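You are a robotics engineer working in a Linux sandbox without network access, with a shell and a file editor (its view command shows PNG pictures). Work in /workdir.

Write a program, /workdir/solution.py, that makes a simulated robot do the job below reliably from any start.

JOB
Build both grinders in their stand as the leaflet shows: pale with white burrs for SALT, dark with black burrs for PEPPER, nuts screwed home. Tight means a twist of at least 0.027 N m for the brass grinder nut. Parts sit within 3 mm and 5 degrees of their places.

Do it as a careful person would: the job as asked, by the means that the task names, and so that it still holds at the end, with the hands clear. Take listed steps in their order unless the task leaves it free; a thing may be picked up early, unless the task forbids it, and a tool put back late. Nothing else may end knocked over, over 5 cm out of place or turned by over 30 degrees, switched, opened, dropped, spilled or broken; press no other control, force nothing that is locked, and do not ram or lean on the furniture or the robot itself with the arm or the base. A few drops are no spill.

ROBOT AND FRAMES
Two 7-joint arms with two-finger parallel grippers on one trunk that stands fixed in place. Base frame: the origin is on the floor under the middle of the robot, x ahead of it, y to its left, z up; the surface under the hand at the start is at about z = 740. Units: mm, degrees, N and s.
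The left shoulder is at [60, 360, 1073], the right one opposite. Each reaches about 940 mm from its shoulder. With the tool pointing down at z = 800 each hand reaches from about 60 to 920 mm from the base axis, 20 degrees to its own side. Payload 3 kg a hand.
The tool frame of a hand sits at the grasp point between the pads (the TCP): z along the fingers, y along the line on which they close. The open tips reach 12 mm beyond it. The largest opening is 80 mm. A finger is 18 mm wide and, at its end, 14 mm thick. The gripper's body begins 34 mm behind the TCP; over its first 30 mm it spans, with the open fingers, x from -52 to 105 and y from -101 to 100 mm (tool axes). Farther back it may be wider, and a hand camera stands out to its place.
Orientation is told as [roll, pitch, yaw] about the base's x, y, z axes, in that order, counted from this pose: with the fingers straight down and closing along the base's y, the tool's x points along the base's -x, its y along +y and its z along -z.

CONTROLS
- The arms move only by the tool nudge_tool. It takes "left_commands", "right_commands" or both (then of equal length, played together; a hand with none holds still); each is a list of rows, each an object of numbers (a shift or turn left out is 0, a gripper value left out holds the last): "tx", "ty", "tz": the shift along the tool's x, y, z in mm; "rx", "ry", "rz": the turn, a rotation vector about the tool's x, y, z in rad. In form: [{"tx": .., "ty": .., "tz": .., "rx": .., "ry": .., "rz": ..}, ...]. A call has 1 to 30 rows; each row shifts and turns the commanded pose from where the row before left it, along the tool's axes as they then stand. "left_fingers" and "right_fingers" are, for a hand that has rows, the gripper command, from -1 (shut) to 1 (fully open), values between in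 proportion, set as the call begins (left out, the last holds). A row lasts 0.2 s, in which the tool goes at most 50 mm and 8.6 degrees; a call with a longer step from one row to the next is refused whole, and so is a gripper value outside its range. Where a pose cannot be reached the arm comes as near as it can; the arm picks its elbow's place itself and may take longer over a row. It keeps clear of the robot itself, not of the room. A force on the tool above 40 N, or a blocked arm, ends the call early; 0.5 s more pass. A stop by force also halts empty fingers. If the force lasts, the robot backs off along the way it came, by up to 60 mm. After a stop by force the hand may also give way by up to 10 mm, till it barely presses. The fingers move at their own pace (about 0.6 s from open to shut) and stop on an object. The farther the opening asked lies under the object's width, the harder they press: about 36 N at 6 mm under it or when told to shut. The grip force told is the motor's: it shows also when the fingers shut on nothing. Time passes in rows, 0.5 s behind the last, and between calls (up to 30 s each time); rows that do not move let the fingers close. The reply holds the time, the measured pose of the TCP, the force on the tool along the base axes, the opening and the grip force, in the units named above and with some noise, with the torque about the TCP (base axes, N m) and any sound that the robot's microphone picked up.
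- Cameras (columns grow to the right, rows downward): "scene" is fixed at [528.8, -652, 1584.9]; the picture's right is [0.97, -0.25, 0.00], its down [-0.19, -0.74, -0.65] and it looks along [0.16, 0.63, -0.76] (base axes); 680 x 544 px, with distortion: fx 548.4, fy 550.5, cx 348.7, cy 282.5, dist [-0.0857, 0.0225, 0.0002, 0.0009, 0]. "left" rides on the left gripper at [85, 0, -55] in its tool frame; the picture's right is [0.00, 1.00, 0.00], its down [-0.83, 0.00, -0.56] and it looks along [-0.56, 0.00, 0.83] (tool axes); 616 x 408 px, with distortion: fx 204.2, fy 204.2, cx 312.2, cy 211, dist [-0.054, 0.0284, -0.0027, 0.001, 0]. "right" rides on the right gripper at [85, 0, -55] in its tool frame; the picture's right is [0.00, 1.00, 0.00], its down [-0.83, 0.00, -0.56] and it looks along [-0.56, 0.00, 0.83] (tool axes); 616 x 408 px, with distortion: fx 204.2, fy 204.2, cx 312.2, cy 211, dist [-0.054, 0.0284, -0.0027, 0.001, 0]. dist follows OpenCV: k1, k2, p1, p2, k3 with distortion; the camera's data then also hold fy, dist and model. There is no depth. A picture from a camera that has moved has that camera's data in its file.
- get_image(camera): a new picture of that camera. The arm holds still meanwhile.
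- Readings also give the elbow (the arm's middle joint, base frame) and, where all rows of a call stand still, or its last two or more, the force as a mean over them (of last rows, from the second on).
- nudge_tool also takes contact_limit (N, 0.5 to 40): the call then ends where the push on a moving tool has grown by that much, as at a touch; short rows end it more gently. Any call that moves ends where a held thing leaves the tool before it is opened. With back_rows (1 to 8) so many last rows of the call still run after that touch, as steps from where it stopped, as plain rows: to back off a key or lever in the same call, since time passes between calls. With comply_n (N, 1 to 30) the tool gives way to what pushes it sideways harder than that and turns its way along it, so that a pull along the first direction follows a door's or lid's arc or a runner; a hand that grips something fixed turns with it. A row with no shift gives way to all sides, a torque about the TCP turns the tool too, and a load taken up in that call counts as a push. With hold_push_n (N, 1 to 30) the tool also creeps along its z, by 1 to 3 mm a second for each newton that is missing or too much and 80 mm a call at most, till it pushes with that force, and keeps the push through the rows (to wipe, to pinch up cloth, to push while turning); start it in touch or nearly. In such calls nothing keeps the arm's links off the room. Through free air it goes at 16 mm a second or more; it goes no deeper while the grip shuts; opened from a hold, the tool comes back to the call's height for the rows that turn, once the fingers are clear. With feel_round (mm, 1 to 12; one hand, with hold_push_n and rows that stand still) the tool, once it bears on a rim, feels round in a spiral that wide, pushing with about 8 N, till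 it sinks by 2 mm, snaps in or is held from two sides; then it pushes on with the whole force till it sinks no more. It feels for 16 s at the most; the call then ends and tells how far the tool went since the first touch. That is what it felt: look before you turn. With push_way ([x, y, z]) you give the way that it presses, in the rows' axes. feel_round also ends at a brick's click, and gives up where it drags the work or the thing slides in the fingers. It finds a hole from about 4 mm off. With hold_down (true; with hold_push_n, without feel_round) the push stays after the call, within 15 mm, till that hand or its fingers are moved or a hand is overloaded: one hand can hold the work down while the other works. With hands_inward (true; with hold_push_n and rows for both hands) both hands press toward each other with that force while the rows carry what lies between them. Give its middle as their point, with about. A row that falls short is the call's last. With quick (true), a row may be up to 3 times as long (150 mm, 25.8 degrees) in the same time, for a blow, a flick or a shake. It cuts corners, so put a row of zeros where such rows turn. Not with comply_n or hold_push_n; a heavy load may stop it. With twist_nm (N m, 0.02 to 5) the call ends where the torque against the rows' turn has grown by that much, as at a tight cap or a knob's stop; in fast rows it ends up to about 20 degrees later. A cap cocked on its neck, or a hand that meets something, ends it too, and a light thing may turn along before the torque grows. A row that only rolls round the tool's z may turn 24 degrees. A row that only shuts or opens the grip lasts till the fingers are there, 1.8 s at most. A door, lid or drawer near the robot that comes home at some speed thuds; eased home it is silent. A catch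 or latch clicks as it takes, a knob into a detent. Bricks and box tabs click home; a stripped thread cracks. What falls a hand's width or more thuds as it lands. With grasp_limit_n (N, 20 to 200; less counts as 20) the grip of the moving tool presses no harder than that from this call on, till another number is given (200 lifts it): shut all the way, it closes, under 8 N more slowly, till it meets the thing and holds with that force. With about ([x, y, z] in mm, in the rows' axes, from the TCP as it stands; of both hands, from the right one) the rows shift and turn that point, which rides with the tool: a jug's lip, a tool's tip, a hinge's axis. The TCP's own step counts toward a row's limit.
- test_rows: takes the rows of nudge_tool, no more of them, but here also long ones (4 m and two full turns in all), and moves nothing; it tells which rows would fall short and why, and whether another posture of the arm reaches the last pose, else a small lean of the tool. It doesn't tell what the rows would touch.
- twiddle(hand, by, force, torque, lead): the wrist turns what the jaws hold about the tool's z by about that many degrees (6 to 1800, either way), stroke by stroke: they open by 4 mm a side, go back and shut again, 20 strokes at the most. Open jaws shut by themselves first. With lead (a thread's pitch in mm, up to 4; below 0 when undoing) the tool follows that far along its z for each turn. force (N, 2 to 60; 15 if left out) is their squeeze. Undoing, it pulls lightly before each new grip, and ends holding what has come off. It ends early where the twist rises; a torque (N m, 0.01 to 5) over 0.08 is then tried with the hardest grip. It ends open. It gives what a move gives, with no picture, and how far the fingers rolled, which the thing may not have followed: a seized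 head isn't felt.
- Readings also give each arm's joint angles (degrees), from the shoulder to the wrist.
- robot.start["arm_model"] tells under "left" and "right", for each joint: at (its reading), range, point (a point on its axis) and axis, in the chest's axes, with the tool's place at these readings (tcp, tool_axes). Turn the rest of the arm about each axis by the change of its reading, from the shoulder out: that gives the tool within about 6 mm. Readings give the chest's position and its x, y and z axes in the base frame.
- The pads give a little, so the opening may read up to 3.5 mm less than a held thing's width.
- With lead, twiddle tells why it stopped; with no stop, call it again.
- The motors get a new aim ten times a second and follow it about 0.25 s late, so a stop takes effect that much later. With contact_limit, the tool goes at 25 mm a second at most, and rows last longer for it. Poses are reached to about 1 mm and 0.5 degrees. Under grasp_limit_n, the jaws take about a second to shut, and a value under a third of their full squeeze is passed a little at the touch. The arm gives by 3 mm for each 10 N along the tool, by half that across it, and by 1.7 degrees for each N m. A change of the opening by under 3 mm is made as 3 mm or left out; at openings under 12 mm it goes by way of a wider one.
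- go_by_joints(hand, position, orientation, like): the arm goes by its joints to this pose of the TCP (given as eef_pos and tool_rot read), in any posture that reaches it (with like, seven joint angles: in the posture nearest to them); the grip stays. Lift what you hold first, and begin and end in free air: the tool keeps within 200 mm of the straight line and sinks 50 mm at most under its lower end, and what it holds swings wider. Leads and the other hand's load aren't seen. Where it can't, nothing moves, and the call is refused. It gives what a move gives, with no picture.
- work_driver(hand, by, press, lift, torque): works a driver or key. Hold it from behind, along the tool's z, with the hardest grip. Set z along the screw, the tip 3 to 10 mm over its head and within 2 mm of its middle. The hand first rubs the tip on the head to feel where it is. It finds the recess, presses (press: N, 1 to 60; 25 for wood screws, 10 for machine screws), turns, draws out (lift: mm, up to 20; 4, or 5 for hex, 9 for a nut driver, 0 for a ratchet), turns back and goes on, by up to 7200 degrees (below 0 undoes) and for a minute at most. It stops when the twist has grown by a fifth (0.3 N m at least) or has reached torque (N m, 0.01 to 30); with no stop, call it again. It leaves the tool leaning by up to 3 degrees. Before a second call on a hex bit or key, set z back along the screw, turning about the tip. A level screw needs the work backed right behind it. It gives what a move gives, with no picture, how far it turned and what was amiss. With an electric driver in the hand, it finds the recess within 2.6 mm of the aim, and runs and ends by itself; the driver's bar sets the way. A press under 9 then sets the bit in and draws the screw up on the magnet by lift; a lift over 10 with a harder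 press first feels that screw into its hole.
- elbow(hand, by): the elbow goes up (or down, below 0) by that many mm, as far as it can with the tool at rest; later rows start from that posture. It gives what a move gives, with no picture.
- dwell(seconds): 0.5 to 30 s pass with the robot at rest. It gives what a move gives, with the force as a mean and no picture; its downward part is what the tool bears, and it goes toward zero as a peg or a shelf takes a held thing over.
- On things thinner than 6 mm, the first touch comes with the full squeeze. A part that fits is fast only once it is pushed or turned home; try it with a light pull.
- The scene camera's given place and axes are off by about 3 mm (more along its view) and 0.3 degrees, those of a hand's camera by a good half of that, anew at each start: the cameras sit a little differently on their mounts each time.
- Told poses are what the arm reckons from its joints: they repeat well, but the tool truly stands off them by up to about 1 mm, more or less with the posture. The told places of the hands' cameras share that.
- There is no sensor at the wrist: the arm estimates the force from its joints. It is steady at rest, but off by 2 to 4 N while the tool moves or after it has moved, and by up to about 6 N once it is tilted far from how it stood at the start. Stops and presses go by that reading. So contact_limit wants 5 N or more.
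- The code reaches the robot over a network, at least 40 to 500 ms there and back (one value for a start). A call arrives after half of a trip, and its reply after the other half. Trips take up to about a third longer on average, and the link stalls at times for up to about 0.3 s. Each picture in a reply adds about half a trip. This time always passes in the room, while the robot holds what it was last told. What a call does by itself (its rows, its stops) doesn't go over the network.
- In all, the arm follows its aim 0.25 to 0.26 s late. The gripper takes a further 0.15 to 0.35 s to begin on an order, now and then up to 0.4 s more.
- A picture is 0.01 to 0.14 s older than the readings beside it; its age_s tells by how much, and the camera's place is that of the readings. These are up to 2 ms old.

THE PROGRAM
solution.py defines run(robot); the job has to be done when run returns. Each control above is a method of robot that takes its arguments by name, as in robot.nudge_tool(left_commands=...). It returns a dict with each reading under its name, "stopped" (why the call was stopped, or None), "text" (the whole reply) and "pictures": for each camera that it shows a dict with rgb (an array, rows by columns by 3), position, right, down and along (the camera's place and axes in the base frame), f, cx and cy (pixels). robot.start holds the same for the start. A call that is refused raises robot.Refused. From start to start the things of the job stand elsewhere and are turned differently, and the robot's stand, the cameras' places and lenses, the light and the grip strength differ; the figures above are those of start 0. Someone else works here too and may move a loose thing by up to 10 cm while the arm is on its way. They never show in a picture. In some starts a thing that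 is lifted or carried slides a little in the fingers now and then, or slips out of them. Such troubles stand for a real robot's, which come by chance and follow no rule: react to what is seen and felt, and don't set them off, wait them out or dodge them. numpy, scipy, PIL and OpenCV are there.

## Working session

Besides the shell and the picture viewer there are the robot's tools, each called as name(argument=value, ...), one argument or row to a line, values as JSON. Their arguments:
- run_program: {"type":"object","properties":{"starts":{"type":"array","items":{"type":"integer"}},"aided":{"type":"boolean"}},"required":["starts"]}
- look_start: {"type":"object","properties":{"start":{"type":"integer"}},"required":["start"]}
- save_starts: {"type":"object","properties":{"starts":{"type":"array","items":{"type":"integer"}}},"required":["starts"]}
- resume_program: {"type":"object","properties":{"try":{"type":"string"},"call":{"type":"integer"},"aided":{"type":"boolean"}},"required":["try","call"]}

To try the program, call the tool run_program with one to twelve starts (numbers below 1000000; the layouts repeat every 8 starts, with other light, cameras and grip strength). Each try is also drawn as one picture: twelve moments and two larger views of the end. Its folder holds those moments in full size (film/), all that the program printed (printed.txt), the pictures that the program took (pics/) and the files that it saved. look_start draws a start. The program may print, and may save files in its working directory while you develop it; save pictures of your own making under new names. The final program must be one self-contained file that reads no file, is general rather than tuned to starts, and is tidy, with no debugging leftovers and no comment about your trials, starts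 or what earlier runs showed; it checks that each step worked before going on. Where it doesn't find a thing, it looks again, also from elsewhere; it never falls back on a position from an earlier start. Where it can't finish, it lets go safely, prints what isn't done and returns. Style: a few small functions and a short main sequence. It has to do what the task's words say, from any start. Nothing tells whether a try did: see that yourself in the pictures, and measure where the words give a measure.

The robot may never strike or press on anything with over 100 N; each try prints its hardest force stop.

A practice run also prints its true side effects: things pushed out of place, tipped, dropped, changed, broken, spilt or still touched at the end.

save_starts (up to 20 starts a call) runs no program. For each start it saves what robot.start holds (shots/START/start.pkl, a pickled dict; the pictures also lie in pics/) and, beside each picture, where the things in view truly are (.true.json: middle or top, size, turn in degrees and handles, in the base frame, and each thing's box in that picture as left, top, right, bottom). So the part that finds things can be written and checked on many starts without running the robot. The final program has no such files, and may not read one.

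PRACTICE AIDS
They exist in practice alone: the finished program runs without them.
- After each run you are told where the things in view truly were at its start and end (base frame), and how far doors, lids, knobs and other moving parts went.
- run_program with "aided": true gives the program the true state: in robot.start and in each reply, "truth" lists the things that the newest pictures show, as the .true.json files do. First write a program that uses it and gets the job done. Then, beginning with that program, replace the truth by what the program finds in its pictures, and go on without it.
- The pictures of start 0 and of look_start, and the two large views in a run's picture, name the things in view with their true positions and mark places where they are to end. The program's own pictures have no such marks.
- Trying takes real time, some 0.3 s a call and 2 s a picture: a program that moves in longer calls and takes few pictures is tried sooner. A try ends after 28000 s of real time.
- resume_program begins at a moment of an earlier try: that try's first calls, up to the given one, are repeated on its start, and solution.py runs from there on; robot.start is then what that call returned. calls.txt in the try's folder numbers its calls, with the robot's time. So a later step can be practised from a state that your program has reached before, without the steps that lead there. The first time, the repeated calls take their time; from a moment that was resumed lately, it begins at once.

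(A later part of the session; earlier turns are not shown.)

```bash
cd /workdir && cat > /tmp/probe_foot.py <<'EOF'
import numpy as np
from scipy.spatial.transform import Rotation
def show(robot, tag, r, pic=True):
    print(tag, r['right_eef_pos'], r['right_tool_rot'], 'F', r['right_contact_force'], 'M', r['right_moment'], 'w', r['right_grip_width'], (r['stopped'] or '')[:110], 't', r['t'])
    if pic:
        for t in robot.get_image(camera='right')['truth']:
            if t['name'] in ('grinder foot', 'grinder stand') and t['centre'][1] < 20: print('     ', t['name'], t['centre'], 'yaw', t['yaw'], 'tilt', t['tilt'], t['foot_top_z'])
def run(robot):
    r = robot.start; show(robot, 'start', r)
    axes = Rotation.from_euler('xyz', r['right_tool_rot'], degrees=True).as_matrix() * [-1, 1, -1]
    down = (-axes[2]).tolist()
    MODE
EOF
sed 's/^    MODE/    for n in (6, 12, 20):\n        r = robot.nudge_tool(right_commands=[{}] * 8, hold_push_n=n, push_way=down); show(robot, f"push {n}", r)\n    r = robot.nudge_tool(right_commands=[{}] * 3, right_fingers=0.7); show(robot, "open", r)/' /tmp/probe_foot.py > solution.py; tail -5 solution.py
```

```text
    axes = Rotation.from_euler('xyz', r['right_tool_rot'], degrees=True).as_matrix() * [-1, 1, -1]
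    down = (-axes[2]).tolist()
    for n in (6, 12, 20):
        r = robot.nudge_tool(right_commands=[{}] * 8, hold_push_n=n, push_way=down); show(robot, f"push {n}", r)
    r = robot.nudge_tool(right_commands=[{}] * 3, right_fingers=0.7); show(robot, "open", r)
```

resume_program(
  try="037_start11",
  call=89,
  aided=true,
)

```text
start 11: the program ran to its end; ended at 123 s after 9 calls; force stops 0; side effects: none; picture: runs/038_start11/film.png
truly, at the start (base frame, mm): grinder stand middle [751.0, -5.0, 751.0], turned -72.0 degrees; grinder foot middle [624.0, 141.0, 751.0], turned -111.0 degrees; white burr shaft middle [899.0, -242.0, 818.0], turned -93.0 degrees; white burr ring middle [716.0, 293.0, 749.0], turned -110.0 degrees; grinder spring middle [682.0, 161.0, 751.0], turned -93.0 degrees; pale grinder body middle [941.0, 271.0, 785.0], turned -58.0 degrees; pale grinder crown middle [844.0, 216.0, 759.0], turned -83.0 degrees; grinder foot middle [628.0, -90.0, 751.0], turned -111.0 degrees; black burr shaft middle [903.0, -172.0, 818.0], turned -93.0 degrees; black burr ring middle [696.0, -254.0, 749.0], turned -89.0 degrees; grinder spring middle [719.0, -210.0, 751.0], turned -71.0 degrees; dark grinder body middle [892.0, 138.0, 785.0], turned -107.0 degrees; dark grinder crown middle [801.0, -259.0, 759.0], turned -85.0 degrees; brass grinder nut middle [686.0, 369.0, 748.0], turned -111.0 degrees; brass grinder nut middle [738.0, -390.0, 748.0], turned -79.0 degrees; drying rack arm middle [761.0, 528.0, 760.0], turned -90.0 degrees
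truly, at the end (base frame, mm): grinder stand middle [752.0, -5.0, 751.0], turned -72.0 degrees; grinder foot middle [737.0, 42.0, 765.0], turned -115.0 degrees; white burr shaft middle [899.0, -242.0, 818.0], turned -93.0 degrees; white burr ring middle [716.0, 293.0, 749.0], turned -110.0 degrees; grinder spring middle [682.0, 161.0, 751.0], turned -93.0 degrees; pale grinder body middle [941.0, 271.0, 785.0], turned -58.0 degrees; pale grinder crown middle [844.0, 216.0, 759.0], turned -83.0 degrees; grinder foot middle [768.0, -53.0, 765.0], turned -102.0 degrees; black burr shaft middle [903.0, -172.0, 818.0], turned -93.0 degrees; black burr ring middle [696.0, -254.0, 749.0], turned -89.0 degrees; grinder spring middle [719.0, -210.0, 751.0], turned -71.0 degrees; dark grinder body middle [892.0, 138.0, 785.0], turned -107.0 degrees; dark grinder crown middle [801.0, -259.0, 759.0], turned -85.0 degrees; brass grinder nut middle [686.0, 369.0, 748.0], turned -111.0 degrees; brass grinder nut middle [738.0, -390.0, 748.0], turned -79.0 degrees; shaft block middle [901.0, -207.0, 749.0], turned -93.0 degrees
truly, parts that move: pizza box lid flap turns from 90 (shut) to 0 (open) degrees: 0 at the start, 0 to 0 on the way, 0 at the end
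start [767.9, -52.2, 782.9] [-0.1, 9.9, -146.5] F [2.4, 0.1, 0.6] M [0.04, 0.49, 0.11] w 51.8 stopped in row 7 (right hand): the force on the tool changed by as much as was asked; the commanded pose now l t 113.7
      grinder stand [751.0, -5.0, 751.0] yaw -72.0 tilt 0 [740.0, 762.0]
      grinder foot [768.0, -53.0, 771.0] yaw -103.0 tilt 0 [760.0, 782.0]
push 6 [768.0, -51.8, 781.0] [0.2, 10.0, -146.5] F [0.0, -1.6, 4.6] M [-0.08, 0.32, 0.06] w 51.8  t 116.0
      grinder stand [752.0, -5.0, 751.0] yaw -72.0 tilt 0 [740.0, 762.0]
      grinder foot [768.0, -53.0, 769.0] yaw -103.0 tilt 0 [758.0, 780.0]
push 12 [768.0, -51.7, 780.9] [0.4, 10.2, -146.5] F [-4.1, -3.3, 11.5] M [-0.14, 0.27, 0.07] w 51.8  t 118.2
      grinder stand [752.0, -5.0, 751.0] yaw -72.0 tilt 0 [740.0, 762.0]
      grinder foot [768.0, -53.0, 769.0] yaw -103.0 tilt 0 [758.0, 780.0]
push 20 [768.6, -51.2, 776.6] [0.5, 10.4, -146.4] F [-6.8, -2.8, 19.0] M [-0.18, 0.18, 0.14] w 52.0  t 120.4
      grinder stand [752.0, -5.0, 751.0] yaw -72.0 tilt 0 [740.0, 762.0]
      grinder foot [767.0, -53.0, 768.0] yaw -102.0 tilt 4 [754.0, 781.0]
open [768.5, -51.2, 776.1] [0.5, 10.4, -146.4] F [2.4, -0.7, -0.2] M [0.15, 0.22, 0.12] w 68.0  t 122.6
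      grinder stand [752.0, -5.0, 751.0] yaw -72.0 tilt 0 [740.0, 762.0]
      grinder foot [768.0, -53.0, 765.0] yaw -102.0 tilt 0 [754.0, 776.0]
```

resume_program(
  try="037_start11",
  call=127,
  aided=true,
)

```text
start 11: the program ran to its end; ended at 169 s after 9 calls; force stops 2, the hardest at 40 N; side effects: grinder stand is still touched; grinder pepper foot is still touched; picture: runs/039_start11/film.png
truly, at the start (base frame, mm): grinder stand middle [751.0, -5.0, 751.0], turned -72.0 degrees; grinder foot middle [624.0, 141.0, 751.0], turned -111.0 degrees; white burr shaft middle [899.0, -242.0, 818.0], turned -93.0 degrees; white burr ring middle [716.0, 293.0, 749.0], turned -110.0 degrees; grinder spring middle [682.0, 161.0, 751.0], turned -93.0 degrees; pale grinder body middle [941.0, 271.0, 785.0], turned -58.0 degrees; pale grinder crown middle [844.0, 216.0, 759.0], turned -83.0 degrees; grinder foot middle [628.0, -90.0, 751.0], turned -111.0 degrees; black burr shaft middle [903.0, -172.0, 818.0], turned -93.0 degrees; black burr ring middle [696.0, -254.0, 749.0], turned -89.0 degrees; grinder spring middle [719.0, -210.0, 751.0], turned -71.0 degrees; dark grinder body middle [892.0, 138.0, 785.0], turned -107.0 degrees; dark grinder crown middle [801.0, -259.0, 759.0], turned -85.0 degrees; brass grinder nut middle [686.0, 369.0, 748.0], turned -111.0 degrees; brass grinder nut middle [738.0, -390.0, 748.0], turned -79.0 degrees; drying rack arm middle [761.0, 528.0, 760.0], turned -90.0 degrees
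truly, at the end (base frame, mm): grinder stand middle [751.0, -5.0, 751.0], turned -72.0 degrees; grinder foot middle [737.0, 42.0, 765.0], turned -115.0 degrees; white burr shaft middle [899.0, -242.0, 818.0], turned -93.0 degrees; white burr ring middle [716.0, 293.0, 749.0], turned -110.0 degrees; grinder spring middle [682.0, 161.0, 751.0], turned -93.0 degrees; pale grinder body middle [941.0, 271.0, 785.0], turned -58.0 degrees; grinder foot middle [766.0, -53.0, 765.0], turned -102.0 degrees; black burr shaft middle [903.0, -172.0, 818.0], turned -93.0 degrees; black burr ring middle [696.0, -254.0, 749.0], turned -89.0 degrees; grinder spring middle [719.0, -210.0, 751.0], turned -71.0 degrees; dark grinder body middle [892.0, 138.0, 785.0], turned -107.0 degrees; dark grinder crown middle [801.0, -259.0, 759.0], turned -85.0 degrees; brass grinder nut middle [686.0, 369.0, 748.0], turned -111.0 degrees; brass grinder nut middle [738.0, -390.0, 748.0], turned -79.0 degrees; shaft block middle [901.0, -207.0, 749.0], turned -93.0 degrees; grinder leaflet middle [1058.0, -52.0, 873.0], turned -90.0 degrees
start [766.9, -52.4, 779.7] [-0.2, 9.7, -146.9] F [2.1, -0.8, 0.5] M [0.17, 0.26, 0.15] w 51.7 stopped in row 11 (right hand): the force on the tool changed by as much as was asked; the commanded pose now  t 162.2
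      grinder stand [752.0, -5.0, 751.0] yaw -72.0 tilt 0 [740.0, 762.0]
      grinder foot [767.0, -53.0, 768.0] yaw -102.0 tilt 8 [752.0, 784.0]
push 6 [766.8, -52.4, 779.6] [-0.2, 9.7, -146.9] F [0.4, -1.1, 3.9] M [0.18, 0.21, 0.15] w 51.7  t 164.4
      grinder stand [752.0, -5.0, 751.0] yaw -72.0 tilt 0 [740.0, 762.0]
      grinder foot [767.0, -53.0, 768.0] yaw -102.0 tilt 8 [752.0, 784.0]
push 12 [766.8, -52.3, 779.6] [-0.1, 9.8, -146.9] F [-3.5, -3.3, 11.8] M [0.04, 0.41, 0.14] w 51.7  t 166.6
      grinder stand [752.0, -5.0, 751.0] yaw -72.0 tilt 0 [740.0, 762.0]
      grinder foot [767.0, -53.0, 768.0] yaw -102.0 tilt 8 [752.0, 784.0]
push 20 [767.7, -51.8, 776.3] [-0.1, 9.7, -146.9] F [3.4, 0.8, 0.2] M [-0.02, 0.37, 0.06] w 51.8 stopped in row 4 (right hand): the force on the tool passed its limit at 40 N (the readings are from after the t 168.0
      grinder stand [751.0, -5.0, 751.0] yaw -72.0 tilt 0 [740.0, 762.0]
      grinder foot [767.0, -53.0, 765.0] yaw -102.0 tilt 0 [754.0, 776.0]
open [767.4, -52.0, 775.6] [0.0, 9.6, -146.9] F [3.5, 1.2, 0.3] M [-0.09, 0.44, 0.04] w 67.9 stopped in row 1 (right hand): the force on the tool passed its limit at 40 N (the readings are from after the t 169.0
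      grinder stand [751.0, -5.0, 751.0] yaw -72.0 tilt 0 [740.0, 762.0]
      grinder foot [766.0, -53.0, 765.0] yaw -102.0 tilt 0 [754.0, 776.0]
```

```bash
cd /workdir && sed 's/^    MODE/    r = robot.nudge_tool(right_commands=[{}] * 3, right_fingers=0.7); show(robot, "open", r)\n    r = robot.nudge_tool(right_commands=[{}] * 5); show(robot, "wait", r)/' /tmp/probe_foot.py > solution.py; awk '$2>122 && $2<136' runs/037_start13/calls.txt
```

```text
79 122.6 s nudge_tool
80 122.9 s get_image
81 124.3 s nudge_tool
82 125.4 s nudge_tool
83 126.6 s nudge_tool
84 127.8 s nudge_tool
85 130.0 s nudge_tool
86 131.2 s nudge_tool
87 132.3 s nudge_tool
88 135.0 s nudge_tool
```

resume_program(
  try="037_start11",
  call=89,
  aided=true,
)

```text
start 11: the program ran to its end; ended at 117 s after 5 calls; force stops 0; side effects: none; picture: runs/040_start11/film.png
truly, at the start (base frame, mm): grinder stand middle [751.0, -5.0, 751.0], turned -72.0 degrees; grinder foot middle [624.0, 141.0, 751.0], turned -111.0 degrees; white burr shaft middle [899.0, -242.0, 818.0], turned -93.0 degrees; white burr ring middle [716.0, 293.0, 749.0], turned -110.0 degrees; grinder spring middle [682.0, 161.0, 751.0], turned -93.0 degrees; pale grinder body middle [941.0, 271.0, 785.0], turned -58.0 degrees; pale grinder crown middle [844.0, 216.0, 759.0], turned -83.0 degrees; grinder foot middle [628.0, -90.0, 751.0], turned -111.0 degrees; black burr shaft middle [903.0, -172.0, 818.0], turned -93.0 degrees; black burr ring middle [696.0, -254.0, 749.0], turned -89.0 degrees; grinder spring middle [719.0, -210.0, 751.0], turned -71.0 degrees; dark grinder body middle [892.0, 138.0, 785.0], turned -107.0 degrees; dark grinder crown middle [801.0, -259.0, 759.0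], turned -85.0 degrees; brass grinder nut middle [686.0, 369.0, 748.0], turned -111.0 degrees; brass grinder nut middle [738.0, -390.0, 748.0], turned -79.0 degrees; drying rack arm middle [761.0, 528.0, 760.0], turned -90.0 degrees
truly, at the end (base frame, mm): grinder stand middle [751.0, -5.0, 751.0], turned -72.0 degrees; grinder foot middle [737.0, 42.0, 765.0], turned -115.0 degrees; white burr shaft middle [899.0, -242.0, 818.0], turned -93.0 degrees; white burr ring middle [716.0, 293.0, 749.0], turned -110.0 degrees; grinder spring middle [682.0, 161.0, 751.0], turned -93.0 degrees; pale grinder body middle [941.0, 271.0, 785.0], turned -58.0 degrees; grinder foot middle [767.0, -53.0, 765.0], turned -103.0 degrees; black burr shaft middle [903.0, -172.0, 818.0], turned -93.0 degrees; black burr ring middle [696.0, -254.0, 749.0], turned -89.0 degrees; grinder spring middle [719.0, -210.0, 751.0], turned -71.0 degrees; dark grinder body middle [892.0, 138.0, 785.0], turned -107.0 degrees; dark grinder crown middle [801.0, -259.0, 759.0], turned -85.0 degrees; brass grinder nut middle [686.0, 369.0, 748.0], turned -111.0 degrees; brass grinder nut middle [738.0, -390.0, 748.0], turned -79.0 degrees; shaft block middle [901.0, -207.0, 749.0], turned -93.0 degrees; grinder leaflet middle [1058.0, -52.0, 873.0], turned -90.0 degrees
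start [767.9, -52.2, 782.9] [-0.1, 9.9, -146.5] F [2.4, 0.1, 0.6] M [0.04, 0.49, 0.11] w 51.8 stopped in row 7 (right hand): the force on the tool changed by as much as was asked; the commanded pose now l t 113.7
      grinder stand [751.0, -5.0, 751.0] yaw -72.0 tilt 0 [740.0, 762.0]
      grinder foot [768.0, -53.0, 771.0] yaw -103.0 tilt 0 [760.0, 782.0]
open [768.3, -51.2, 783.8] [0.3, 10.2, -146.5] F [2.6, 0.7, -0.6] M [-0.09, 0.29, 0.09] w 67.9  t 115.4
      grinder stand [751.0, -5.0, 751.0] yaw -72.0 tilt 0 [740.0, 762.0]
      grinder foot [767.0, -53.0, 765.0] yaw -103.0 tilt 0 [754.0, 776.0]
wait [768.4, -51.3, 783.8] [0.3, 10.2, -146.5] F [2.6, 0.7, -0.7] M [-0.08, 0.27, 0.09] w 67.9  t 117.0
      grinder stand [751.0, -5.0, 751.0] yaw -72.0 tilt 0 [740.0, 762.0]
      grinder foot [767.0, -53.0, 765.0] yaw -103.0 tilt 0 [754.0, 776.0]
```

resume_program(
  try="037_start11",
  call=127,
  aided=true,
)

```text
start 11: the program ran to its end; ended at 166 s after 5 calls; force stops 0; side effects: none; picture: runs/041_start11/film.png
truly, at the start (base frame, mm): grinder stand middle [751.0, -5.0, 751.0], turned -72.0 degrees; grinder foot middle [624.0, 141.0, 751.0], turned -111.0 degrees; white burr shaft middle [899.0, -242.0, 818.0], turned -93.0 degrees; white burr ring middle [716.0, 293.0, 749.0], turned -110.0 degrees; grinder spring middle [682.0, 161.0, 751.0], turned -93.0 degrees; pale grinder body middle [941.0, 271.0, 785.0], turned -58.0 degrees; pale grinder crown middle [844.0, 216.0, 759.0], turned -83.0 degrees; grinder foot middle [628.0, -90.0, 751.0], turned -111.0 degrees; black burr shaft middle [903.0, -172.0, 818.0], turned -93.0 degrees; black burr ring middle [696.0, -254.0, 749.0], turned -89.0 degrees; grinder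 spring middle [719.0, -210.0, 751.0], turned -71.0 degrees; dark grinder body middle [892.0, 138.0, 785.0], turned -107.0 degrees; dark grinder crown middle [801.0, -259.0, 759.0], turned -85.0 degrees; brass grinder nut middle [686.0, 369.0, 748.0], turned -111.0 degrees; brass grinder nut middle [738.0, -390.0, 748.0], turned -79.0 degrees; drying rack arm middle [761.0, 528.0, 760.0], turned -90.0 degrees
truly, at the end (base frame, mm): grinder stand middle [752.0, -5.0, 751.0], turned -72.0 degrees; grinder foot middle [737.0, 42.0, 765.0], turned -115.0 degrees; white burr shaft middle [899.0, -242.0, 818.0], turned -93.0 degrees; white burr ring middle [716.0, 293.0, 749.0], turned -110.0 degrees; grinder spring middle [682.0, 161.0, 751.0], turned -93.0 degrees; pale grinder body middle [941.0, 271.0, 785.0], turned -58.0 degrees; grinder foot middle [767.0, -53.0, 765.0], turned -103.0 degrees; black burr shaft middle [903.0, -172.0, 818.0], turned -93.0 degrees; black burr ring middle [696.0, -254.0, 749.0], turned -89.0 degrees; grinder spring middle [719.0, -210.0, 751.0], turned -71.0 degrees; dark grinder body middle [892.0, 138.0, 785.0], turned -107.0 degrees; dark grinder crown middle [801.0, -259.0, 759.0], turned -85.0 degrees; brass grinder nut middle [686.0, 369.0, 748.0], turned -111.0 degrees; brass grinder nut middle [738.0, -390.0, 748.0], turned -79.0 degrees; shaft block middle [901.0, -207.0, 749.0], turned -93.0 degrees; grinder leaflet middle [1058.0, -52.0, 873.0], turned -90.0 degrees
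start [766.9, -52.4, 779.7] [-0.2, 9.7, -146.9] F [2.1, -0.8, 0.5] M [0.17, 0.26, 0.15] w 51.7 stopped in row 11 (right hand): the force on the tool changed by as much as was asked; the commanded pose now  t 162.2
      grinder stand [752.0, -5.0, 751.0] yaw -72.0 tilt 0 [740.0, 762.0]
      grinder foot [767.0, -53.0, 768.0] yaw -102.0 tilt 8 [752.0, 784.0]
open [766.9, -52.4, 779.7] [-0.2, 9.7, -146.9] F [3.0, -1.0, -0.3] M [0.22, 0.25, 0.12] w 67.7  t 163.8
      grinder stand [752.0, -5.0, 751.0] yaw -72.0 tilt 0 [740.0, 762.0]
      grinder foot [767.0, -53.0, 765.0] yaw -103.0 tilt 0 [754.0, 776.0]
wait [766.9, -52.4, 779.7] [-0.2, 9.7, -146.9] F [3.0, -1.0, -0.3] M [0.22, 0.26, 0.12] w 67.7  t 165.6
      grinder stand [752.0, -5.0, 751.0] yaw -72.0 tilt 0 [740.0, 762.0]
      grinder foot [767.0, -53.0, 765.0] yaw -103.0 tilt 0 [754.0, 776.0]
```

resume_program(
  try="037_start11",
  call=106,
  aided=true,
)

```text
start 11: the program ran to its end; ended at 138 s after 5 calls; force stops 0; side effects: none; picture: runs/042_start11/film.png
truly, at the start (base frame, mm): grinder stand middle [751.0, -5.0, 751.0], turned -72.0 degrees; grinder foot middle [624.0, 141.0, 751.0], turned -111.0 degrees; white burr shaft middle [899.0, -242.0, 818.0], turned -93.0 degrees; white burr ring middle [716.0, 293.0, 749.0], turned -110.0 degrees; grinder spring middle [682.0, 161.0, 751.0], turned -93.0 degrees; pale grinder body middle [941.0, 271.0, 785.0], turned -58.0 degrees; pale grinder crown middle [844.0, 216.0, 759.0], turned -83.0 degrees; grinder foot middle [628.0, -90.0, 751.0], turned -111.0 degrees; black burr shaft middle [903.0, -172.0, 818.0], turned -93.0 degrees; black burr ring middle [696.0, -254.0, 749.0], turned -89.0 degrees;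 grinder spring middle [719.0, -210.0, 751.0], turned -71.0 degrees; dark grinder body middle [892.0, 138.0, 785.0], turned -107.0 degrees; dark grinder crown middle [801.0, -259.0, 759.0], turned -85.0 degrees; brass grinder nut middle [686.0, 369.0, 748.0], turned -111.0 degrees; brass grinder nut middle [738.0, -390.0, 748.0], turned -79.0 degrees; drying rack arm middle [761.0, 528.0, 760.0], turned -90.0 degrees
truly, at the end (base frame, mm): grinder stand middle [752.0, -5.0, 751.0], turned -72.0 degrees; grinder foot middle [737.0, 42.0, 765.0], turned -115.0 degrees; white burr shaft middle [899.0, -242.0, 818.0], turned -93.0 degrees; white burr ring middle [716.0, 293.0, 749.0], turned -110.0 degrees; grinder spring middle [682.0, 161.0, 751.0], turned -93.0 degrees; pale grinder body middle [941.0, 271.0, 785.0], turned -58.0 degrees; grinder foot middle [769.0, -51.0, 769.0], turned -102.0 degrees; black burr shaft middle [903.0, -172.0, 818.0], turned -93.0 degrees; black burr ring middle [696.0, -254.0, 749.0], turned -89.0 degrees; grinder spring middle [719.0, -210.0, 751.0], turned -71.0 degrees; dark grinder body middle [892.0, 138.0, 785.0], turned -107.0 degrees; dark grinder crown middle [801.0, -259.0, 759.0], turned -85.0 degrees; brass grinder nut middle [686.0, 369.0, 748.0], turned -111.0 degrees; brass grinder nut middle [738.0, -390.0, 748.0], turned -79.0 degrees; shaft block middle [901.0, -207.0, 749.0], turned -93.0 degrees; grinder leaflet middle [1058.0, -52.0, 873.0], turned -90.0 degrees
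start [769.3, -50.8, 781.9] [0.2, 10.0, -146.3] F [2.5, -1.1, -1.9] M [0.21, 0.19, 0.11] w 51.8 stopped in row 12 (right hand): the force on the tool changed by as much as was asked; the commanded pose now  t 134.8
      grinder stand [752.0, -5.0, 751.0] yaw -72.0 tilt 0 [740.0, 762.0]
      grinder foot [769.0, -51.0, 771.0] yaw -102.0 tilt 8 [755.0, 786.0]
open [769.2, -50.8, 781.8] [0.2, 10.0, -146.3] F [2.4, -1.1, -0.9] M [0.21, 0.19, 0.12] w 67.8  t 136.4
      grinder stand [752.0, -5.0, 751.0] yaw -72.0 tilt 0 [740.0, 762.0]
      grinder foot [769.0, -51.0, 769.0] yaw -102.0 tilt 9 [752.0, 786.0]
wait [769.2, -50.8, 781.7] [0.2, 10.0, -146.3] F [2.4, -1.2, -0.9] M [0.23, 0.18, 0.11] w 67.8  t 138.1
      grinder stand [752.0, -5.0, 751.0] yaw -72.0 tilt 0 [740.0, 762.0]
      grinder foot [769.0, -51.0, 769.0] yaw -102.0 tilt 9 [752.0, 786.0]
```

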